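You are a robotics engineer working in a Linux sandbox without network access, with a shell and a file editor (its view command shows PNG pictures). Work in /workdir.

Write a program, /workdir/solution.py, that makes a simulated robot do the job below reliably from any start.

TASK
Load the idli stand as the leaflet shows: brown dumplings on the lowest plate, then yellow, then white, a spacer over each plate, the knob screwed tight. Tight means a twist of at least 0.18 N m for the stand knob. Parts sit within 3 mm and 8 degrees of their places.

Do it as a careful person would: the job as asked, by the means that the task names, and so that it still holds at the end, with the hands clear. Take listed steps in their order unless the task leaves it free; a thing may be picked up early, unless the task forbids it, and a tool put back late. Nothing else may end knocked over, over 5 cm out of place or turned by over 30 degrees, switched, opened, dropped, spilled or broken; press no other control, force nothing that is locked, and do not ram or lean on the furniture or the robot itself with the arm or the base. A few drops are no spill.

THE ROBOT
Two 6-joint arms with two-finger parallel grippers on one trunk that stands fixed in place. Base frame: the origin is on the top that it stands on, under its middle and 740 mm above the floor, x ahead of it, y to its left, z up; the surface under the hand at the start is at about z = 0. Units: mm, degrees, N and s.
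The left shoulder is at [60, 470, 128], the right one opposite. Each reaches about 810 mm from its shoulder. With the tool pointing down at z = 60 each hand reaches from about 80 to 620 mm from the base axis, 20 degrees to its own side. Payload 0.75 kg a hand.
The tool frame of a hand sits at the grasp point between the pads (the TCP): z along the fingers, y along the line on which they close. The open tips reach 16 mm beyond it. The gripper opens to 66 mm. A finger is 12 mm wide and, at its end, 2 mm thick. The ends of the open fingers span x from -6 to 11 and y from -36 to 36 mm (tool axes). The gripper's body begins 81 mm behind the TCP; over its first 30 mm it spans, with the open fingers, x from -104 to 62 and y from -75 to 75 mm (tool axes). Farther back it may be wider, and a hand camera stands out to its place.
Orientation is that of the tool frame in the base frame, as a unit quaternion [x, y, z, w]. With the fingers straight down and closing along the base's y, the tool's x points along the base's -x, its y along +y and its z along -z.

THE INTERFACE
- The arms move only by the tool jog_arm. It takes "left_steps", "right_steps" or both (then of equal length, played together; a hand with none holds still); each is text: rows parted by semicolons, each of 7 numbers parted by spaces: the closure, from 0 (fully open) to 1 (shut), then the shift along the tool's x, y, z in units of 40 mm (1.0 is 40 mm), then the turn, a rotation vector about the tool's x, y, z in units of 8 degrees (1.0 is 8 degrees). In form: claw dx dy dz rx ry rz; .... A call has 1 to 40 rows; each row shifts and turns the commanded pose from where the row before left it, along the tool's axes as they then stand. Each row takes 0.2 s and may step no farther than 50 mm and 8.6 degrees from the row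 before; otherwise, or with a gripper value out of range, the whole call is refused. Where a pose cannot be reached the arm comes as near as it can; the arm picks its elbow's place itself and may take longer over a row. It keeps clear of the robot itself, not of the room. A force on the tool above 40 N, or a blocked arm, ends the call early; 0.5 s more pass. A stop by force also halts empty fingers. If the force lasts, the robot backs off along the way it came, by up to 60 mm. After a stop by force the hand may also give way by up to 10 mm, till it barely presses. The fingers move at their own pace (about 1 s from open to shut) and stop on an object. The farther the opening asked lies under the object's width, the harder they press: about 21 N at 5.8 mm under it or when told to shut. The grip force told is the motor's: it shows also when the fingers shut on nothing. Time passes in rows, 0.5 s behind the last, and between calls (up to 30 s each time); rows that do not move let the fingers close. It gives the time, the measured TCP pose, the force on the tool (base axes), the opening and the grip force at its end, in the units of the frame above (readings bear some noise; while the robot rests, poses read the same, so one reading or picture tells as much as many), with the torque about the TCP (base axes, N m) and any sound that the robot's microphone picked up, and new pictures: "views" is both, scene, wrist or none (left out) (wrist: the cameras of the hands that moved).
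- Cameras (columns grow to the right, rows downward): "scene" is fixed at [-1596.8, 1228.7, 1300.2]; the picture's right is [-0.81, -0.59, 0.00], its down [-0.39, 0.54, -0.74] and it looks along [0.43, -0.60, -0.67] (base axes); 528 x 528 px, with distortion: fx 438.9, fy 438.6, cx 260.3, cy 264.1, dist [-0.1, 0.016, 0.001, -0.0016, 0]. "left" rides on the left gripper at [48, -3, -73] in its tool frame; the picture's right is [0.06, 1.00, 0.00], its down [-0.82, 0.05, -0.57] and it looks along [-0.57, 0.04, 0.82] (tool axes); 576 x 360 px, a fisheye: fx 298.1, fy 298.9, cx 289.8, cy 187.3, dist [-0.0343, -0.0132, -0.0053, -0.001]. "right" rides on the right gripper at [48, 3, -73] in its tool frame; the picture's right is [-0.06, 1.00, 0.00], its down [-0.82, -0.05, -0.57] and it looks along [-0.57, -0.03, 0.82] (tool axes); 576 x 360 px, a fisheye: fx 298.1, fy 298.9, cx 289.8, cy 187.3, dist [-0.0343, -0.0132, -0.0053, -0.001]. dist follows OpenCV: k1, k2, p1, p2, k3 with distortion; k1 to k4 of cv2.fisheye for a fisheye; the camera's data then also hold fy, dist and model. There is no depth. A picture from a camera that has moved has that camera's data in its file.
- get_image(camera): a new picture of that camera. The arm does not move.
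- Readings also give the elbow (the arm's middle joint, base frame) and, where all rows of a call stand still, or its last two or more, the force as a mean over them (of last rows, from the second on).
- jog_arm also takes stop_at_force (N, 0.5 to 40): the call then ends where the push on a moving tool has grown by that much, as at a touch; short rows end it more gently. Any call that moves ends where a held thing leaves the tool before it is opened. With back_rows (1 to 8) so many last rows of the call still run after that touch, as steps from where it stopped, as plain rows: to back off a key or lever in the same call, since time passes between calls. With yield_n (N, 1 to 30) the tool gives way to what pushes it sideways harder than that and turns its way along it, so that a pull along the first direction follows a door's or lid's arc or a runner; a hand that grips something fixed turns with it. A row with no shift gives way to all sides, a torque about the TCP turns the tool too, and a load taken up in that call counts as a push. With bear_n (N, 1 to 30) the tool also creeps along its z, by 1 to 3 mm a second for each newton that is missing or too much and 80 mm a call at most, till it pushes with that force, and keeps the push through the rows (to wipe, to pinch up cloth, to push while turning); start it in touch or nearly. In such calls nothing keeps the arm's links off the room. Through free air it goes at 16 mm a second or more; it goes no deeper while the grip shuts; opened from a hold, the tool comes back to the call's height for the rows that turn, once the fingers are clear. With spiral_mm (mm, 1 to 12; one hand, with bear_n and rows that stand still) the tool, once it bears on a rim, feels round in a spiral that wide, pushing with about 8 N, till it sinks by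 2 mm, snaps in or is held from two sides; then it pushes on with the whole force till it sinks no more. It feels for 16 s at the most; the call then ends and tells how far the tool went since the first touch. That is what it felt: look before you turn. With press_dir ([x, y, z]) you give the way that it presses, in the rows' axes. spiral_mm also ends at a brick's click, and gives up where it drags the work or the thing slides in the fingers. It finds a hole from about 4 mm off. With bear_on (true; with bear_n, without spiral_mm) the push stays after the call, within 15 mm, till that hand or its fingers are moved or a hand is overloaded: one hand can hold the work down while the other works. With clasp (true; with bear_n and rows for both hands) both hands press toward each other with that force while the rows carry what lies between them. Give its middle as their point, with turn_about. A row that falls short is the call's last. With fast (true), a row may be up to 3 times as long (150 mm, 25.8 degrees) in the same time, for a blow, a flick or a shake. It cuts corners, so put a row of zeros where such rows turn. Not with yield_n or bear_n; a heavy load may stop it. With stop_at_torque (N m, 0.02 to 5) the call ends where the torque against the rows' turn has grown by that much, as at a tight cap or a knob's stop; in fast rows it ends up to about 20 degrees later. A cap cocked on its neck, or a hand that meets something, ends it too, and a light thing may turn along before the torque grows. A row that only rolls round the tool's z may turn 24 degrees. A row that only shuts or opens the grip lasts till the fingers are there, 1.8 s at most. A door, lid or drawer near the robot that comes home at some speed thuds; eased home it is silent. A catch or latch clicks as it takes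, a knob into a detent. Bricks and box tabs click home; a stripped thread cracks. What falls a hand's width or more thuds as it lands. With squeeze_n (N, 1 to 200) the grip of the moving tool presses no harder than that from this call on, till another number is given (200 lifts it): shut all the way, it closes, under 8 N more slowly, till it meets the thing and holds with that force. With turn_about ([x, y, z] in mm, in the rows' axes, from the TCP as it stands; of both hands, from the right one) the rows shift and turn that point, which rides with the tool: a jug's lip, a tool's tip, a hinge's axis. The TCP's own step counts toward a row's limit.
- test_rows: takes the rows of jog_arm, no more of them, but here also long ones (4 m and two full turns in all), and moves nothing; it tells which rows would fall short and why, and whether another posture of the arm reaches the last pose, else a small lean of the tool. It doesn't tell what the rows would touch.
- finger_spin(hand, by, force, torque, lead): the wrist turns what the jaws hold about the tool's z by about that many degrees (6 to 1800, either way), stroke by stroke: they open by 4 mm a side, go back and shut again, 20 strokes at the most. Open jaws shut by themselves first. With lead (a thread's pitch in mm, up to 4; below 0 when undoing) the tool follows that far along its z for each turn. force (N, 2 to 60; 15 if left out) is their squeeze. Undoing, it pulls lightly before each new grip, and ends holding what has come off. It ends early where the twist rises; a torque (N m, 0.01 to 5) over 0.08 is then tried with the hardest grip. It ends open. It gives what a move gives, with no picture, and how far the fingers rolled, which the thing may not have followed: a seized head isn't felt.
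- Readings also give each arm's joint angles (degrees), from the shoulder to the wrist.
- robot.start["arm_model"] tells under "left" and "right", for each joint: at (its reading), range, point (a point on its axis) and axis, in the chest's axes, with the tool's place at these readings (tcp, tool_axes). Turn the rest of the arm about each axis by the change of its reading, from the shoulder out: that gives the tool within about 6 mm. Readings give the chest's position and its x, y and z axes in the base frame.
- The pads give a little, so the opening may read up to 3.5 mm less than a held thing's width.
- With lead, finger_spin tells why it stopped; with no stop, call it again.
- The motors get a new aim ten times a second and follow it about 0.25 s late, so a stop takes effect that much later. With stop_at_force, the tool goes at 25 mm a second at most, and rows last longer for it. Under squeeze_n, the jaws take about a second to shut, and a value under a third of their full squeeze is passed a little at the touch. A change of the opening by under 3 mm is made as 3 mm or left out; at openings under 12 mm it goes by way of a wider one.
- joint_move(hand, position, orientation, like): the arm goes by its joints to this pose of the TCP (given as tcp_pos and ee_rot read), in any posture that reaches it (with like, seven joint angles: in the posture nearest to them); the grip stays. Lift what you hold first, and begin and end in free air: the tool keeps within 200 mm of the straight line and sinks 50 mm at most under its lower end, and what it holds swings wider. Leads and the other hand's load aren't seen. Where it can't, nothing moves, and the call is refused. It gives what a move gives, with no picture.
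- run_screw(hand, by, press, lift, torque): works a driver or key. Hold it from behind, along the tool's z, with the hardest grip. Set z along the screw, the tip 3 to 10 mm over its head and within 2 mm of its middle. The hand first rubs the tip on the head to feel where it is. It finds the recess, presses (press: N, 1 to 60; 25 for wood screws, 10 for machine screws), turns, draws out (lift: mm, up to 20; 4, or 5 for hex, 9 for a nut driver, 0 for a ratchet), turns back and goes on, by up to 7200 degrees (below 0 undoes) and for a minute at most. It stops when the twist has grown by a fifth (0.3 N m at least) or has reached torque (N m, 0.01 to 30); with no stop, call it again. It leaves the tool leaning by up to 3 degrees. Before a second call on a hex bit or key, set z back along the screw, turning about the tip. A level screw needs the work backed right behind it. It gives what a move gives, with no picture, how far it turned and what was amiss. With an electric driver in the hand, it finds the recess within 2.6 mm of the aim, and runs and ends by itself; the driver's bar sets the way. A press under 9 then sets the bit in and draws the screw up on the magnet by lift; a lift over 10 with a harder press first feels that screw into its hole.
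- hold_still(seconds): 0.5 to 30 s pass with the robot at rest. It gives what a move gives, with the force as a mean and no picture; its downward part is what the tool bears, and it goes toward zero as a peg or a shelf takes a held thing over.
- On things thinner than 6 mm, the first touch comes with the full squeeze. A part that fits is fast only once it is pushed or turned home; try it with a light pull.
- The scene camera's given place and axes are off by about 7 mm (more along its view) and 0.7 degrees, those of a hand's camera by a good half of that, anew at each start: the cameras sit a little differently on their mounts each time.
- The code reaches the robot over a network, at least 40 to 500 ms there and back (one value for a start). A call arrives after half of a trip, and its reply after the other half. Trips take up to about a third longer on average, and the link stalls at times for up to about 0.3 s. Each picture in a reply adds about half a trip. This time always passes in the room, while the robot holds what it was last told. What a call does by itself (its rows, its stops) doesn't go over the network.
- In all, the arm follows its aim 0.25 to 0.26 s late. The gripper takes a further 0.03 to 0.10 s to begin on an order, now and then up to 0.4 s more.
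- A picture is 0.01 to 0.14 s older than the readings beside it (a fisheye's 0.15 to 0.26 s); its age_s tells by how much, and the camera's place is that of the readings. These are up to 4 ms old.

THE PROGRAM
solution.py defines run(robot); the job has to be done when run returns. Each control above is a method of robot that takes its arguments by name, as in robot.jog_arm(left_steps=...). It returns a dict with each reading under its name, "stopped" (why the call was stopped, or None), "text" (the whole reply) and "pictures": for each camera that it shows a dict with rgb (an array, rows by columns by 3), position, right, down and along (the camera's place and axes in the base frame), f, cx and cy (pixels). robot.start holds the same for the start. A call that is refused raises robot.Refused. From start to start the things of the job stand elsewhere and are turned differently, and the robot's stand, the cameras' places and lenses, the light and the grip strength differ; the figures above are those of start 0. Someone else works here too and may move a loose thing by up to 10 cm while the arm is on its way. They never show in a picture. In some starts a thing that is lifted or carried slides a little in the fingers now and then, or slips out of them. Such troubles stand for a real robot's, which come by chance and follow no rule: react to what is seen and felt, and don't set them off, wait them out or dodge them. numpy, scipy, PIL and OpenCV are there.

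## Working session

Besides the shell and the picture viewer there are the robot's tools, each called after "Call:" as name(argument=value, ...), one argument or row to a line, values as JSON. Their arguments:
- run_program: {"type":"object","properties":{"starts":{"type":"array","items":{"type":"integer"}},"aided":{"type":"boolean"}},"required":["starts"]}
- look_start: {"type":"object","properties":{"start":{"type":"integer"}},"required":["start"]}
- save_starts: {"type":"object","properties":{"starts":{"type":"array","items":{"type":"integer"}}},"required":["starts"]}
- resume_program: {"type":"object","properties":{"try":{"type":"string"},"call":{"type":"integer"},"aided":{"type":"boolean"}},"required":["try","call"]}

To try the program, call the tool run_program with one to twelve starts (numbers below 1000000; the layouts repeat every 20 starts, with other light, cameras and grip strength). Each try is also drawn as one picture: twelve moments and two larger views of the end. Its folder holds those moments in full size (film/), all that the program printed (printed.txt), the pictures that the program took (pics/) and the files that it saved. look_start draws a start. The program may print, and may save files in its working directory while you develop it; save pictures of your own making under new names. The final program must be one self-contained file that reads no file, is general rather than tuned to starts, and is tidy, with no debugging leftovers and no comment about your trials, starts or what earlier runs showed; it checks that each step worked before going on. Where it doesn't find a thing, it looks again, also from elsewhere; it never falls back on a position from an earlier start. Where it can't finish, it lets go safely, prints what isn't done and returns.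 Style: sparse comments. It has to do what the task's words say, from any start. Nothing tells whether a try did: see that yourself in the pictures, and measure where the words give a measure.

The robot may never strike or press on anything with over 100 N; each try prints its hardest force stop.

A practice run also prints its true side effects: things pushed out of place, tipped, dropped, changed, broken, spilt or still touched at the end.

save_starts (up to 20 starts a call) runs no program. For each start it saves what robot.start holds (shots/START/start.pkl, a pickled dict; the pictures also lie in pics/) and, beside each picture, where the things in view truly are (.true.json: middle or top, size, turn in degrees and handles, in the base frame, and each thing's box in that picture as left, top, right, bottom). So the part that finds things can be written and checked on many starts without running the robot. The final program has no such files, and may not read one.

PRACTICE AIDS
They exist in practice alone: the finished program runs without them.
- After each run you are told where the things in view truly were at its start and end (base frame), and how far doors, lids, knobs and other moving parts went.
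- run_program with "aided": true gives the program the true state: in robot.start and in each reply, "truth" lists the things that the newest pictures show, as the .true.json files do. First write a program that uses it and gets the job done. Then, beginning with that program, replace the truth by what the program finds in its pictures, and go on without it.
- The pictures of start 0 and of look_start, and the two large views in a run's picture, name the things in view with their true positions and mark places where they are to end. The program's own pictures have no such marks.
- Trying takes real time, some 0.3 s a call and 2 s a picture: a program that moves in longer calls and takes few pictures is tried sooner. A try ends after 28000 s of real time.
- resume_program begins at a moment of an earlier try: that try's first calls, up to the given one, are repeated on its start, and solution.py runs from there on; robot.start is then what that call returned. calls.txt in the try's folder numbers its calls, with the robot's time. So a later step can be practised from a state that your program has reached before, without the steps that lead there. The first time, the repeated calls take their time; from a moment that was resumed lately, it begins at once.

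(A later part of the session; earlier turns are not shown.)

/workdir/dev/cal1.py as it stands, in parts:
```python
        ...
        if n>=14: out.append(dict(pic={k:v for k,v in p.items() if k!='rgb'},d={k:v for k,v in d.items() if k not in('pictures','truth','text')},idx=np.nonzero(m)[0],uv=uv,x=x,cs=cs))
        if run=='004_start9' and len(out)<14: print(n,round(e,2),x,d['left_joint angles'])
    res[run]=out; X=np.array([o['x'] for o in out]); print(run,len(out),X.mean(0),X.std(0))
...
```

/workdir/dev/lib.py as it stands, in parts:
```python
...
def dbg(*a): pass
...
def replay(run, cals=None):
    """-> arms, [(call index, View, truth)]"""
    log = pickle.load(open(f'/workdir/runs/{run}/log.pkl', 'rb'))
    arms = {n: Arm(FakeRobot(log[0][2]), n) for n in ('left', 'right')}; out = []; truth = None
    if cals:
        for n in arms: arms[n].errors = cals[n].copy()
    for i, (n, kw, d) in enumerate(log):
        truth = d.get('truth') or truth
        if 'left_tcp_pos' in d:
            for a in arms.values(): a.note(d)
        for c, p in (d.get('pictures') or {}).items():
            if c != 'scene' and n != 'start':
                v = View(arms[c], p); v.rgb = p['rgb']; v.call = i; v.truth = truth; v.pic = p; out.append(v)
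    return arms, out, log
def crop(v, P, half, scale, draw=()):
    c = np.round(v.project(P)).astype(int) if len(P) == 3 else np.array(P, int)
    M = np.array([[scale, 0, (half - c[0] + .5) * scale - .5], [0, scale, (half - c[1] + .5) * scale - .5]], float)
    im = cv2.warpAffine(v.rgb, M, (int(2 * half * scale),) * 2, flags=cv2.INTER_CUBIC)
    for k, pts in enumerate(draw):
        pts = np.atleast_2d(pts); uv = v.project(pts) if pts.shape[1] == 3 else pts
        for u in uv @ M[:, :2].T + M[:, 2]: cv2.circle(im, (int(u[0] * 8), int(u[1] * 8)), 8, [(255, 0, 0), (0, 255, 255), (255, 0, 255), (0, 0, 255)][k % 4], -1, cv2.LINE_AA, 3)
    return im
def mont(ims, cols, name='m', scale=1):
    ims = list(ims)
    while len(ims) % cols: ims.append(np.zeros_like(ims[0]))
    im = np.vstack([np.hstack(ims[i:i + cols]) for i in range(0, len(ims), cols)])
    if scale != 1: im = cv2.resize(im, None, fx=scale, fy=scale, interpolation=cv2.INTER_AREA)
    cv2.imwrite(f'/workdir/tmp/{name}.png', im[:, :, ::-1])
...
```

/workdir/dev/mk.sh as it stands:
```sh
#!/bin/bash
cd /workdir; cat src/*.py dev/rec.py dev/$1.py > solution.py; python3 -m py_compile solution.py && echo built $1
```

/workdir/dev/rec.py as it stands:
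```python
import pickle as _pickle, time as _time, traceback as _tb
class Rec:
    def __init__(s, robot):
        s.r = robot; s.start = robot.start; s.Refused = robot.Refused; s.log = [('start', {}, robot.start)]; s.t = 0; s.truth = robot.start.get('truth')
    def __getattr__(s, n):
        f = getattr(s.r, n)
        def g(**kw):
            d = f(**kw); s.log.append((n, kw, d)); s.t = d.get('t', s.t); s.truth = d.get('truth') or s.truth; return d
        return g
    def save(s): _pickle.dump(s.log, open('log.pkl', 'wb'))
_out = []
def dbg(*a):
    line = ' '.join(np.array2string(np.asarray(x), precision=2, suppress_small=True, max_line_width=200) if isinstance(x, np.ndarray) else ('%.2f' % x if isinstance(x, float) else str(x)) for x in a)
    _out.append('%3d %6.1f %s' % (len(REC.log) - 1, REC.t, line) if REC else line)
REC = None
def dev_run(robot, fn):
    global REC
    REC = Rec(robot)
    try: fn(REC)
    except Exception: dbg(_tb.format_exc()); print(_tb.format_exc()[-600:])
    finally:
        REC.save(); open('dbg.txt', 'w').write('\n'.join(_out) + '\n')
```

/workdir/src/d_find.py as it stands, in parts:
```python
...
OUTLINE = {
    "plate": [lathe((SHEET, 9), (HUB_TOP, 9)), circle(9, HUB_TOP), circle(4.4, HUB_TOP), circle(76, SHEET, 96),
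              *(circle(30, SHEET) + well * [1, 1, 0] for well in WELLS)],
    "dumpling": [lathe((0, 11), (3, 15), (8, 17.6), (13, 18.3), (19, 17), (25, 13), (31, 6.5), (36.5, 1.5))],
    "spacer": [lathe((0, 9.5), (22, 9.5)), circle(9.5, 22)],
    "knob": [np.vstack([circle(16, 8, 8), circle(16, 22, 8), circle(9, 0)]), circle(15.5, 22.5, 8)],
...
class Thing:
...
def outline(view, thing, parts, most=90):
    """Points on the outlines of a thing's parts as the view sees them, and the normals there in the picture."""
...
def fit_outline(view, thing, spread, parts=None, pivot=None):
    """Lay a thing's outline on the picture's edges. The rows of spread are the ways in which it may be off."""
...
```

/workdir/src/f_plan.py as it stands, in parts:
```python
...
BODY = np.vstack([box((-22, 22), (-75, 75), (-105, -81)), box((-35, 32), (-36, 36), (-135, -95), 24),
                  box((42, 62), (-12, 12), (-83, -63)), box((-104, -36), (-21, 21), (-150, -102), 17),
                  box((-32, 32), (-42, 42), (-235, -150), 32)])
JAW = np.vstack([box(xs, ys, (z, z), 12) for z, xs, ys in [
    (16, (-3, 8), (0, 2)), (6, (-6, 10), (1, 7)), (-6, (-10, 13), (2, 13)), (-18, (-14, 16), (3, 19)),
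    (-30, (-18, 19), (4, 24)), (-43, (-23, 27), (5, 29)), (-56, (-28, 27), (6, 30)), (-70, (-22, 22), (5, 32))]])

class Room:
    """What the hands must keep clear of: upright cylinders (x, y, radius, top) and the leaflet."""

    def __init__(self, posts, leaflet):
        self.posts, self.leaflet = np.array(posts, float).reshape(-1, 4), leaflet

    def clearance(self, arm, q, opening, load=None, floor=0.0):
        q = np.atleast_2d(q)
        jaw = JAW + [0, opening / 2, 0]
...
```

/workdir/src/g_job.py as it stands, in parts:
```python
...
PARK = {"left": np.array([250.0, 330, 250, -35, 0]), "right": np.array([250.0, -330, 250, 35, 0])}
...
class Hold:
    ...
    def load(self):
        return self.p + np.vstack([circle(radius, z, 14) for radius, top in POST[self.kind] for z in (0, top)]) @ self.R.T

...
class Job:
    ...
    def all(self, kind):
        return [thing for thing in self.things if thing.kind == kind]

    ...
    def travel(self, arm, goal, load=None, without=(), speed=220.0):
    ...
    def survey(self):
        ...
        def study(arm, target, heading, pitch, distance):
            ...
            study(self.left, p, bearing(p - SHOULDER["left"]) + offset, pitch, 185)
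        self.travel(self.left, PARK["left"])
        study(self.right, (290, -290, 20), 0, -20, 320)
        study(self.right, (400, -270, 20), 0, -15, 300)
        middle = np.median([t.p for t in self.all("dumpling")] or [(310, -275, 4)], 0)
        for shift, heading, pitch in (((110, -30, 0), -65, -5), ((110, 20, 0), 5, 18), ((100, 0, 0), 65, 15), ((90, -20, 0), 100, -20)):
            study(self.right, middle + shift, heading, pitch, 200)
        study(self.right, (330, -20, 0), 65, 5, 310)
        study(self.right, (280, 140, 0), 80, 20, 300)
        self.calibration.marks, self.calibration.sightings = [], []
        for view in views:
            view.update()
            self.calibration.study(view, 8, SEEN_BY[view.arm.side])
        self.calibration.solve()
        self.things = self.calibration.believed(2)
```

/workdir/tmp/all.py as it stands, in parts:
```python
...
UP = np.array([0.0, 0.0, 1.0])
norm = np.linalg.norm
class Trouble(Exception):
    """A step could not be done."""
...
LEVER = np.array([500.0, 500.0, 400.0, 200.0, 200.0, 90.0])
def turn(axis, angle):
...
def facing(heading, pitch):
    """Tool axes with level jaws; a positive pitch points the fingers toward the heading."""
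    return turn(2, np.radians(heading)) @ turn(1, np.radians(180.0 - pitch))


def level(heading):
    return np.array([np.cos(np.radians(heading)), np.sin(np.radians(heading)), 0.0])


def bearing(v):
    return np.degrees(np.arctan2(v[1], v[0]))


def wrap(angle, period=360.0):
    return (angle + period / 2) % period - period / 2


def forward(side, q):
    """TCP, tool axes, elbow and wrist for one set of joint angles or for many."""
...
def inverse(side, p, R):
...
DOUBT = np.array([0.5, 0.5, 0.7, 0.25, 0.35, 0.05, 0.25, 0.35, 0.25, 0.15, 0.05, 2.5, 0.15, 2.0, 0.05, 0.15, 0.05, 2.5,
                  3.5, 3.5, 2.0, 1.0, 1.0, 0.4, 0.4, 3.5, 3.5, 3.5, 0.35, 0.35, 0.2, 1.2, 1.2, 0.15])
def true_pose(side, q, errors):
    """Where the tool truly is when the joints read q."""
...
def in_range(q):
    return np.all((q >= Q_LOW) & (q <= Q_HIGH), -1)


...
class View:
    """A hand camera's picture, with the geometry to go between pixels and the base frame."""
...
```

```bash
cd /workdir && tail -3 runs/012_start7/calls.txt | cut -c1-600; tail -2 runs/011_start7/calls.txt | cut -c1-400; tail -3 runs/012_start7/printed.txt | cut -c1-300; cat > dev/t14.py <<'EOF'
from lib import *
for run in ('011_start7','012_start7'):
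  log=pickle.load(open(f'/workdir/runs/{run}/log.pkl','rb'))
  for n,kw,d in log[-5:]:
    print(n,str(kw)[:150],d.get('stopped'),d.get('left_joint angles'), d.get('text','')[:100].replace('\n',' '))
EOF
cd dev; python3 t14.py; grep route ../runs/012_start7/dbg.txt | tail -4
```

```text
53 83.5 s hold_still
54 83.6 s get_image
55 85.1 s jog_arm
57 87.2 s hold_still
58 87.3 s get_image
Refused: row 1 steps farther than a row can; nothing moved

get_image {'camera': 'left'} None None taken
jog_arm {'left_steps': '0.36460 0.00000 0.00000 0.00000 0.00000 0.00000 0.00000', 'squeeze_n': 200} None [57.6, 8.9, 0.0, 82.8, -1.6, 88.6, 0.9] t: 85.1 left_tcp_pos: [281.2, 131.6, 206.2] left_ee_rot: [0.475, 0.88, 0.014, 0.004] left_ft_force: 
jog_arm {'left_steps': '0.36460 -0.61347 -0.52400 0.44907 0.04346 -0.45817 0.64272; 0.36460 0.66350 0.02316 0.36527 -0.01119 -0.72132 0.00802; 0.36460 0.69520 None [57.6, 9.0, 0.0, 82.8, -1.6, 88.6, 0.9] t: 86.0 left_tcp_pos: [281.3, 131.7, 206.1] left_ee_rot: [0.475, 0.88, 0.014, 0.004] left_ft_force: 
hold_still {'seconds': 0.5} None [57.6, 9.0, 0.0, 82.8, -1.6, 88.6, 0.9] t: 87.2 left_tcp_pos: [281.5, 131.7, 206.2] left_ee_rot: [0.475, 0.88, 0.014, 0.004] left_ft_force: 
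get_image {'camera': 'left'} None None taken
get_image {'camera': 'right'} None None taken
jog_arm {'left_steps': '0.00000 -0.37766 -0.40396 0.18805 -0.01606 0.09465 0.29422; 0.00000 -0.61426 -0.70740 0.19479 0.01447 -0.00807 0.50304; 0.00000 -0.660 None [57.9, 8.8, 0.0, 83.0, -1.6, 88.7, 1.3] t: 82.3 left_tcp_pos: [278.9, 131.5, 206.4] left_ee_rot: [0.474, 0.88, 0.014, 0.003] left_ft_force: 
hold_still {'seconds': 0.5} None [57.9, 8.8, 0.0, 82.9, -1.6, 88.7, 1.2] t: 83.5 left_tcp_pos: [279.1, 131.4, 206.5] left_ee_rot: [0.474, 0.88, 0.014, 0.003] left_ft_force: 
get_image {'camera': 'left'} None None taken
jog_arm {'left_steps': '0.36460 0.00000 0.00000 0.00000 0.00000 0.00000 0.00000', 'squeeze_n': 200} None [57.9, 8.9, 0.0, 82.9, -1.6, 88.7, 1.2] t: 85.1 left_tcp_pos: [279.3, 131.3, 206.5] left_ee_rot: [0.474, 0.88, 0.013, 0.004] left_ft_force: 
 48   72.5 route right 3 [257.99  15.18 174.23  80.    20.  ]
 51   76.4 route left 2 [272.66   8.54 183.05 -70.     0.  ]
 55   85.1 route left 2 [ 282.19  104.76   90.53 -190.     33.  ]
    if not arm.follow(arm.through(route), speed):
```

```bash
cd /workdir && cat > dev/t14.py <<'EOF'
from lib import *
log=pickle.load(open(f'/workdir/runs/012_start7/log.pkl','rb'))
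d=log[-4][2]; print(d['text']); print([k for k in d])
EOF
cd dev; python3 t14.py; cd ..; python3 - <<'EOF'
s=open('src/g_job.py').read()
s=s.replace('''        study(self.right, (280, 140, 0), 80, 20, 300)
''','''        study(self.right, (280, 140, 0), 80, 20, 300)
        self.travel(self.right, PARK["right"])
''')
open('src/g_job.py','w').write(s)
EOF
dev/mk.sh x2
```

```text
t: 82.3
left_tcp_pos: [278.9, 131.5, 206.4]
left_ee_rot: [0.474, 0.88, 0.014, 0.003]
left_ft_force: [-2.1, 15.3, -2.9]
left_moment: [-1.06, 0.29, 0.04]
left_gripper_width: 65.9
left_grasp_force: 0.0
left_joint angles: [57.9, 8.8, 0.0, 83.0, -1.6, 88.7, 1.3]
left_elbow: [116.1, 381.0, 415.2]
left hand out of reach, approached as far as the arm can: row 7 (row 7: the arm would meet the other arm; short by 33.0 mm and 4.0 degrees)
right_tcp_pos: [261.1, 21.7, 177.7]
right_ee_rot: [-0.618, 0.763, 0.126, 0.142]
right_ft_force: [-1.8, -9.2, 0.3]
right_moment: [1.43, -0.36, 0.08]
right_gripper_width: 65.9
right_grasp_force: 0.0
right_joint angles: [65.7, 20.3, 0.0, 74.7, 6.0, 63.9, -14.0]
right_elbow: [126.2, -323.9, 389.0]
left joints allow a turn about the tool's z of: [20.0, -170.0]
chest position: [-0.1, 0.0, 128.1]
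chest axes: [[1.0, 0.0, 0.0], [0.0, 1.0, 0.0], [0.0, 0.0, 1.0]]
['stopped', 'text', 't', 'left_tcp_pos', 'left_ee_rot', 'left_ft_force', 'left_moment', 'left_gripper_width', 'left_grasp_force', 'left_joint angles', 'left_elbow', 'left hand out of reach, approached as far as the arm can', 'right_tcp_pos', 'right_ee_rot', 'right_ft_force', 'right_moment', 'right_gripper_width', 'right_grasp_force', 'right_joint angles', 'right_elbow', "left joints allow a turn about the tool's z of", 'chest position', 'chest axes', 'truth', 'pictures']
built x2
```

Call:
run_program(
  starts=[7],
  aided=true,
)

```text
start 7: the program ran to its end; ended at 192 s after 143 calls; force stops 0; side effects: dumpling rice0 is still touched; picture: runs/013_start7/film.png
truly, at the start (base frame, mm): idli stand middle [308.0, -72.0, 92.0], turned -87.0 degrees; idli plate middle [249.0, 113.0, 18.0], turned -90.0 degrees; brown dumpling middle [216.0, -250.0, 23.0], turned -90.0 degrees; brown dumpling middle [285.0, -324.0, 23.0], turned -90.0 degrees; brown dumpling middle [355.0, -399.0, 23.0], turned -90.0 degrees; idli plate middle [249.0, 277.0, 18.0], turned -90.0 degrees; yellow dumpling middle [285.0, -249.0, 23.0], turned -90.0 degrees; yellow dumpling middle [354.0, -324.0, 23.0], turned -90.0 degrees; yellow dumpling middle [217.0, -400.0, 23.0], turned -90.0 degrees; idli plate middle [391.0, 195.0, 18.0], turned -90.0 degrees; brass spacer middle [423.0, -341.0, 15.0], turned -90.0 degrees; white dumpling middle [354.0, -249.0, 23.0], turned -90.0 degrees; white dumpling middle [216.0, -325.0, 23.0], turned -90.0 degrees; white dumpling middle [286.0, -399.0, 23.0], turned -90.0 degrees; stand knob middle [424.0, -406.0, 16.0], turned -90.0 degrees; blue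 tray middle [318.0, -324.0, 7.0], turned -90.0 degrees
truly, at the end (base frame, mm): idli stand middle [311.0, -80.0, 92.0], turned -87.0 degrees; idli plate middle [311.0, -79.0, 34.0], turned 43.0 degrees; brass spacer middle [422.0, -231.0, 15.0], turned -90.0 degrees; brown dumpling middle [216.0, -250.0, 23.0], turned -90.0 degrees; brown dumpling middle [285.0, -324.0, 23.0], turned -90.0 degrees; brown dumpling middle [355.0, -399.0, 23.0], turned -90.0 degrees; idli plate middle [249.0, 277.0, 18.0], turned -90.0 degrees; brass spacer middle [423.0, -286.0, 15.0], turned -90.0 degrees; yellow dumpling middle [285.0, -249.0, 23.0], turned -90.0 degrees; yellow dumpling middle [354.0, -324.0, 23.0], turned -90.0 degrees; yellow dumpling middle [217.0, -400.0, 23.0], turned -90.0 degrees; idli plate middle [391.0, 195.0, 18.0], turned -90.0 degrees; brass spacer middle [423.0, -341.0, 15.0], turned -90.0 degrees; white dumpling middle [353.0, -248.0, 65.0], turned -91.0 degrees; white dumpling middle [216.0, -325.0, 23.0], turned -90.0 degrees; white dumpling middle [286.0, -399.0, 23.0], turned -90.0 degrees
Traceback (most recent call last):
  File "solution.py", line 938, in dev_run
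    try: fn(REC)
         ~~^^^^^
  File "solution.py", line 980, in exp
    J.travel(R,h.stance(well+30*UP,H),h.load); meas(h,'over'); R.go(h.stance(well+1*UP,H),60); st(R,'in well'); R.settle(); st(R,'in well'); meas(h,'in well')
    ~~~~~~~~^^^^^^^^^^^^^^^^^^^^^^^^^^^^^^^^^
  File "solution.py", line 831, in travel
    raise Trouble("no free way for the %s hand" % arm.side)
<run_path>.Trouble: no free way for the right hand
```

```bash
cd /workdir && grep -v route runs/013_start7/dbg.txt | cut -c1-220 | sed 's/  */ /g;s/\.0,/,/g;s/\.0\]/]/g'
```

```text
 55 87.8 stand [ 0.57 -1.06 0. ] 0.96
 55 87.8 choose left plate 13.88 13.83 -190.00 -70.00 33
 59 95.2 plate seen [-0.33 0.22 0. ] 9
 62 99.0 at p [247.2 111.11 35.18] err [ 0.16 -0.37 -0.84] F [ 1.8 -3.6 -2.5] w 42.10 0.00 None
 63 100.3 shut p [247.1 111.11 35.38] err [ 0.06 -0.37 -0.64] F [ 4.5 -4.7 -0.1] w 17.90 29.80 None
 65 101.5 shut inhand d [-0.13 0.04 -0.18] rot [-0.04 -0.31 -0.06] sc 0.71 0.67 [244.49 111.99 4.21] [([249, 113, 18], -90, 0)]
 66 103.4 up p [245.59 112.26 78.03] err [-1.45 0.79 -2.99] F [-0.8 0.2 -4.5] w 17.90 30.90 None
 68 104.6 up inhand d [-0.19 0.1 -0.04] rot [ 0.02 -0.11 0.03] sc 0.69 0.66 [242.93 112.87 47.5 ] [([248, 114, 61], -90, 0)]
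 71 110.7 over inhand d [ 0.39 0.37 -0.08] rot [0.29 0.37 0.45] sc 0.55 0.68 [299.94 -73.92 196.5 ] [([305, -72, 211], 30, 1)]
 79 118.3 try (0, 2.5) p [302.16 -70.42 220.78] err [-0.04 -0.12 0.61] F [ 3.7 -7.7 1.5] w 17.90 30.60 None
 80 120.2 in p [301.2 -70.76 204.47] err [-1. -0.46 6.3 ] F [-1.1 0.1 0.6] w 17.90 30.60 None
 82 121.3 in inhand d [ 0.14 0.19 -0.07] rot [-0.03 0.04 -0.05] sc 0.52 0.68 [302.67 -73.16 172.31] [([308, -71, 186], 30, 1)]
 91 130.6 try (2.5, 0) p [304.03 -72.94 220.22] err [-0.54 0.06 0.03] F [-2.5 5.3 -5.1] w 17.90 30.90 None
 92 132.5 in p [306.8 -75.88 214.13] err [ 2.24 -2.88 15.95] F [ 2.4 -3.3 10.7] w 17.60 30.70 None
 94 133.6 in inhand d [ 1.53 -0.33 -3.13] rot [-0.43 2.02 -0.67] sc 0.37 0.66 [307.24 -76.43 184.73] [([313, -76, 198], 35, 5)]
104 143.8 try (0, 1.5) p [303.63 -73.25 218.51] err [ 0.58 -0.03 0.11] F [ 0.6 -1.5 -2.5] w 17.60 31.10 None
105 145.7 in p [302.25 -72.7 196.94] err [-0.8 0.52 0.53] F [ 0.7 -4.2 2.3] w 17.60 30.90 None
107 146.9 in inhand d [-0.17 -0.31 -0.66] rot [ 0. -0.25 0.01] sc 0.35 0.65 [301.85 -72.97 167.97] [([308, -73, 180], 35, 5)]
117 157.1 try (0, 0) p [304.31 -75.65 217.53] err [ 0.85 -0.69 -0.24] F [ 4.4 -9.4 0.5] w 17.60 30.30 None
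118 158.9 in p [304.07 -76.18 212.98] err [ 0.61 -1.22 17.21] F [ 1.1 0.7 11.1] w 17.20 30.90 None
120 160.1 in inhand d [ 1.82 0.16 -2.07] rot [1. 1.55 1.43] sc 0.33 0.66 [303.43 -74.6 184.7 ] [([310, -76, 196], 42, 7)]
122 164.7 seat p [305.12 -79.53 62.86] err [ 1.16 -2.72 6.86] F [ 0.7 -0.4 3.5] w 17.20 31.00 None
126 168.8 [([311, -79, 34], 43, 0)] [([311, -80, 92], -87, 0)]
130 175.5 [(array([ 2.92316985, -5.87677329, 20. ]), np.float64(-107.82887541226708), np.int64(12))]
130 175.5 choose right dumpling 15.23 8.46 40.00 20.00 -15
134 180.2 dumpling seen [0.43 0.26 0. ] 0.87
137 184.2 at p [ 351.72 -246.72 27.29] err [0.15 0.85 0.29] F [1.6 1.6 0.6] w 56.20 0.10 None
138 187.0 shut p [ 350.43 -247.12 26.82] err [-1.14 0.45 -0.17] F [0.2 0.8 0. ] w 33.10 3.20 None
140 188.1 shut inhand d [-0.78 1.25 1.1 ] rot [ 0. -1.69 -0. ] sc 0.74 0.69 [ 347.35 -249.57 2.74] [([353, -248, 23], -90, 0)]
141 190.1 up p [ 350.22 -247.68 68.64] err [-1.36 -0.11 -3.35] F [-0.3 -0.1 -3.8] w 32.80 1.80 None
143 191.2 up inhand d [-0.55 0.17 0.15] rot [-0. -1.17 -0. ] sc 0.75 0.70 [ 347.52 -249.58 44.69] [([353, -248, 65], -91, 1)]
143 191.2 Traceback (most recent call last):
 File "solution.py", line 938, in dev_run
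 try: fn(REC)
 ~~^^^^^
 File "solution.py", line 980, in exp
 J.travel(R,h.stance(well+30*UP,H),h.load); meas(h,'over'); R.go(h.stance(well+1*UP,H),60); st(R,'in well'); R.settle(); st(R,'in well'); meas(h,'in well')
 ~~~~~~~~^^^^^^^^^^^^^^^^^^^^^^^^^^^^^^^^^
 File "solution.py", line 831, in travel
 raise Trouble("no free way for the %s hand" % arm.side)
<run_path>.Trouble: no free way for the right hand
```

```bash
cd /workdir
cat > src/b_arm.py <<'EOF'


# ---------------------------------------------------------------- arms

FULL_OPEN = 66.1
FRICTION = np.radians([0.22, 0.48, 0.34, 0.15, 0.10, 0.22])


class Arm:
    """One arm. A stance is the tool's true x, y, z, heading and pitch, with the jaws level."""

    def __init__(self, robot, side):
        self.robot, self.side = robot, side
        self.errors = np.zeros(len(DOUBT))
        self.closure, self.hold = 0.0, None
        self.note(robot.start)
        self.restart()

    def note(self, reply):
        self.reply = reply
        self.read_p = np.array(reply[self.side + "_tcp_pos"], float)
        self.read_R = Rotation.from_quat(reply[self.side + "_ee_rot"]).as_matrix()
        self.q = inverse(self.side, self.read_p, self.read_R)
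        self.width = float(reply[self.side + "_gripper_width"])

    def restart(self):
        self.command, self.goal, self.way = self.q, self.q, np.zeros(6)

    def pose(self, q=None):
        return true_pose(self.side, self.q if q is None else q, self.errors)

    def joints(self, stances):
        """The joint readings at which the tool truly has these stances."""
        stances = np.asarray(stances, float)
        q = ideal = inverse(self.side, stances[..., :3], facing(stances[..., 3], stances[..., 4]))
        for _ in range(4):
            q = q + wrap(ideal - inverse(self.side, *self.pose(q)), 2 * np.pi)
        return q

    def stance(self):
        p, R = self.pose(self.goal)
        swing = np.degrees(self.goal[0])
        heading = swing + wrap(bearing(R[:, 1]) - 90 - swing)
        return np.r_[p, heading, np.degrees(np.arctan2(R[:, 2] @ level(heading), -R[2, 2]))]

    def line(self, start, end):
        return self.joints(np.linspace(start, end, int(norm((end - start) * [1, 1, 1, 2.5, 2.5]) / 9) + 2))

    def steps(self, commands):
        p, R = forward(self.side, commands)[:2]
        back = np.swapaxes(R[:-1], 1, 2)
        shifts = np.einsum("nij,nj->ni", back, np.diff(p, axis=0))
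        return np.c_[shifts / 40, Rotation.from_matrix(back @ R[1:]).as_rotvec(degrees=True) / 8]

    def send(self, commands, **options):
        """Play joint commands as rows of tool steps."""
        commands = np.vstack([self.command, commands])
        steps = self.steps(commands)
        pieces = (np.maximum(norm(steps[:, :3], axis=1) / 1.2, norm(steps[:, 3:], axis=1) / 1.03) + 1).astype(int)
        commands = np.vstack([np.linspace(a, b, n + 1)[1:] for a, b, n in zip(commands, commands[1:], pieces)])
        for first in range(0, len(commands), 40):
            part = np.vstack([self.command, commands[first:first + 40]])
            rows = "; ".join(" ".join("%.5f" % v for v in (self.closure, *step)) for step in self.steps(part))
            self.note(self.robot.jog_arm(**{self.side + "_steps": rows}, **options))
            self.command = part[-1]
            short = any(key.startswith(self.side + " hand out of reach") for key in self.reply)
            if self.reply["stopped"] or short:
                reason = self.reply["stopped"] or "out of reach"
                dbg('HALT', reason, [self.reply[k] for k in self.reply if 'reach' in k])
                self.note(self.robot.hold_still(seconds=0.5))
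                self.restart()
                raise Trouble("the %s hand was stopped: %s" % (self.side, reason))

    def follow(self, path, speed):
        """Run along joint waypoints, easing in and out and leading each joint by its friction."""
        path = np.vstack([self.goal, path])
        steps = self.steps(path)
        length = np.r_[0, np.cumsum(np.maximum(40 * norm(steps[:, :3], axis=1), 40 * norm(steps[:, 3:], axis=1)) + 1e-6)]
        count = int(np.ceil(length[-1] / (0.2 * speed))) + 2
        pace = np.minimum(np.minimum(np.arange(1, count + 1) / 2, np.arange(count, 0, -1) / 2.5), 1)
        at = np.cumsum(pace) / pace.sum() * length[-1]
        points = np.stack([np.interp(at, length, path[:, j]) for j in range(6)], 1)
        ways = np.clip(np.diff(np.vstack([path[0], points]), axis=0) * LEVER / 0.05, -1, 1)
        self.goal, self.way = path[-1], ways[-1]
        self.send(points + FRICTION * ways)

    def go(self, stance, speed=100.0, free=True):
        path = self.line(self.stance(), np.array(stance, float))[1:]
        if np.abs(np.diff(np.vstack([self.goal, path]), axis=0)).max() > 0.6 or path[-1, 2] < 0.15:
            raise Trouble("the %s arm can't make a straight move" % self.side)
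        self.follow(path, speed)
        if free:
            self.learn(np.abs(self.way) > 0.9, 0.5)

    def learn(self, moved, gain):
        """The commanded pose and the load aren't told: infer their offset from where the joints came to rest."""
        lag = self.q - self.command
        self.command = self.command + gain * np.where(moved, lag + FRICTION * self.way, lag - np.clip(lag, -FRICTION, FRICTION))

    def miss(self):
        return self.pose()[0] - self.pose(self.goal)[0]

    def settle(self, tolerance, tries=8):
        """Work the joints through their friction till the tool is at the goal."""
        for k in range(tries):
            if norm(self.miss() * [1, 1, 0.6]) < tolerance * (1 + 0.1 * k) and norm(self.pose()[1] - self.pose(self.goal)[1]) < 0.02:
                return
            error = self.goal - self.q
            active = np.abs(error) * LEVER > 0.5 * tolerance
            self.way = np.where(active, np.sign(error), 0)
            self.send((self.goal + FRICTION * self.way)[None])
            self.learn(active, 0.45)

    def grip(self, opening, squeeze=200):
        self.closure = float(np.clip(1 - opening / FULL_OPEN, 0, 1))
        self.send(self.command[None], squeeze_n=squeeze)

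    def look(self):
        self.note(self.robot.hold_still(seconds=0.5))
        return View(self, self.robot.get_image(camera=self.side)["pictures"][self.side])
EOF
python3 - <<'EOF'
s=open('src/f_plan.py').read()
i=s.index('class Room')
s=s[:i]+'''def hand_points(opening, load=None):
    jaw = JAW + [0, opening / 2, 0]
    return np.vstack([BODY, jaw, jaw * [1, -1, 1]] + ([] if load is None else [load]))


class Room:
    """What the hands must keep clear of: upright posts (x, y, radius, top) and the leaning leaflet."""

    def __init__(self, posts, leaflet):
        self.posts, self.leaflet = np.array(posts, float).reshape(-1, 4), leaflet

    def clearance(self, arm, q, hand, floor=0.0):
        q = np.atleast_2d(q)
        p, R = arm.pose(q)
        elbow, wrist = forward(arm.side, q)[2:]
        forearm = wrist[:, None] + np.linspace(0, 1, 16)[:, None] * (elbow - wrist)[:, None] - 50 * UP
        x, y, z = np.moveaxis(np.concatenate([p[:, None] + hand @ np.swapaxes(R, 1, 2), forearm], 1), -1, 0).astype(np.float32)
        gap = np.minimum(z - floor, np.maximum(0.93 * (self.leaflet + 0.38 * z - x), z - 270)).min(1)
        lowest = z.min(1)
        for px, py, radius, top in self.posts:
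            near = (lowest < top + 40) & (np.hypot(p[:, 0] - px, p[:, 1] - py) < radius + (160 if top < 60 else 500))
            if near.any():
                gap[near] = np.minimum(gap[near], np.maximum(np.hypot(x[near] - px, y[near] - py) - radius, z[near] - top).min(1))
        return np.where(in_range(q), np.minimum(gap, 40), -99.0)

    def route(self, arm, start, goal, hand, margin=13.0):
        """Stances from start to goal that keep the margin, or near the ends as much of it as these have."""
        ends = self.clearance(arm, arm.joints([start, goal]), hand)
        scale = np.array([1, 1, 1.2, 2, 2])
        dice = np.random.default_rng(1)

        def free(a, b):
            q = arm.line(a, b)
            if np.abs(np.diff(q, axis=0)).max() > 0.25:
                return False
            p = np.linspace(a, b, len(q))[:, :3]
            need = np.minimum(margin, np.minimum(*(gap + 0.08 * norm(p - end[:3], axis=1) for gap, end in zip(ends, (start, goal)))) - 2)
            if ends[0] < -90:
                need = np.where(norm(p - start[:3], axis=1) < 40, -100, np.maximum(need, min(5, ends[1] - 2)))
            return all((self.clearance(arm, q[k::3], hand) >= need[k::3]).all() for k in range(min(3, len(q))))

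        def shortened(path):
            done = [0]
            while done[-1] < len(path) - 1:
                done.append(next(k for k in range(len(path) - 1, done[-1], -1) if k == done[-1] + 1 or free(path[done[-1]], path[k])))
            return [path[k] for k in done]

        if ends[1] < -90:
            return None
        options = [[start, goal]]
        for z in (max(start[2], goal[2]), 95, 130, 170, 215, 245):
            up, down = (np.r_[s[:2], max(s[2], z), s[3:]] for s in (start, goal))
            options += [[start, up, goal], [start, down, goal], [start, up, down, goal]]
        for a in range(0, 360, 45):
            options += [[start, end + np.r_[90 * level(a), 0, 0], goal] for end in (start, goal)]
        for path in sorted(options, key=lambda s: norm(np.diff(s, axis=0) * scale, axis=1).sum()):
            if all(free(a, b) for a, b in zip(path, path[1:])):
                return [s for k, s in enumerate(path) if k == 0 or norm(s - path[k - 1]) > 0.1]
        trees = [[start]], [[goal]]
        for count in range(900):
            grown, other = trees[count % 2], trees[1 - count % 2]
            aim = start + dice.uniform(-0.2, 1.2) * (goal - start) + dice.normal(size=5) * [90, 90, 45, 30, 7] + [0, 0, 35, 0, 0]
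            branch = min(grown, key=lambda path: norm((path[-1] - aim) * scale))
            aim = branch[-1] + (aim - branch[-1]) * min(1, dice.uniform(25, 90) / norm((aim - branch[-1]) * scale))
            if free(branch[-1], aim):
                grown.append(branch + [aim])
                meet = min(other, key=lambda path: norm((path[-1] - aim) * scale))
                if free(aim, meet[-1]):
                    path = grown[-1] + meet[::-1]
                    return shortened(path[::-1] if count % 2 else path)
        return None
'''
open('src/f_plan.py','w').write(s)
EOF
cat > dev/t15.py <<'EOF'
from lib import *
log=pickle.load(open('/workdir/runs/013_start7/log.pkl','rb'))
arms,vs,log=replay('013_start7',log[0][2]['errors'])
V={v.call:v for v in vs}; v=V[68]; t0=Thing('plate',[242.93,112.87,47.5],turn(2,np.radians(0)))
t0=fit_outline(v,t0,[1,1,1,.5,.5,3]); hp,hR=v.tool_R.T@(t0.p-v.tool_p),v.tool_R.T@t0.R
ims=[]
for c in (71,82,94,107,120):
    v=V[c]; t=Thing('plate',v.tool_p+v.tool_R@hp,v.tool_R@hR); piv=v.tool_p+v.tool_R@[2.7,0,9]; out=[]
    for k in (1,2.5):
        S=np.diag([2*k,.7,2*k,1.2*k,2*k,2*k]); S=np.c_[S[:,:3]@v.tool_R.T,S[:,3:]@v.tool_R.T]
        f=t
        for it in range(3): f=fit_outline(v,f,S,pivot=piv); out.append('%.2f'%f.score)
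        out.append('tilt %.1f yaw %.1f'%(np.degrees(np.arccos(f.R[2,2])),f.yaw)); out.append(f.p)
    print(c,*out,[(x['centre'],x['yaw'],x['tilt']) for x in v.truth if 'plate' in x['name'] and x['centre'][2]>50])
    ims.append(crop(v,(288,100),200,1.4,[outline(v,f,OUTLINE['plate'])[0]])[140:420])
mont(ims,3)
EOF
cd dev; python3 t15.py
```

```text
71 0.55 0.55 0.55 tilt 0.8 yaw 119.2 [299.95 -74.03 196.47] 0.55 0.55 0.55 tilt 0.8 yaw 119.2 [299.93 -74.09 196.44] [([305.0, -72.0, 211.0], 30.0, 1)]
82 0.53 0.53 0.53 tilt 0.5 yaw 119.4 [302.67 -73.06 172.37] 0.52 0.52 0.53 tilt 0.6 yaw 119.5 [302.64 -72.92 172.41] [([308.0, -71.0, 186.0], 30.0, 1)]
94 0.38 0.38 0.42 tilt 2.7 yaw 122.3 [305.41 -75.04 185.85] 0.48 0.48 0.48 tilt 5.0 yaw 124.2 [307.34 -76.81 183.29] [([313.0, -76.0, 198.0], 35.0, 5)]
107 0.37 0.37 0.37 tilt 3.1 yaw 121.3 [301.73 -74.   168.03] 0.39 0.41 0.41 tilt 3.2 yaw 124.4 [300.44 -70.64 168.93] [([308.0, -73.0, 180.0], 35.0, 5)]
120 0.30 0.33 0.33 tilt 0.7 yaw 120.5 [303.74 -76.14 184.11] 0.41 0.42 0.41 tilt 6.1 yaw 122.6 [303.93 -75.3  182.49] [([310.0, -76.0, 196.0], 42.0, 7)]
```

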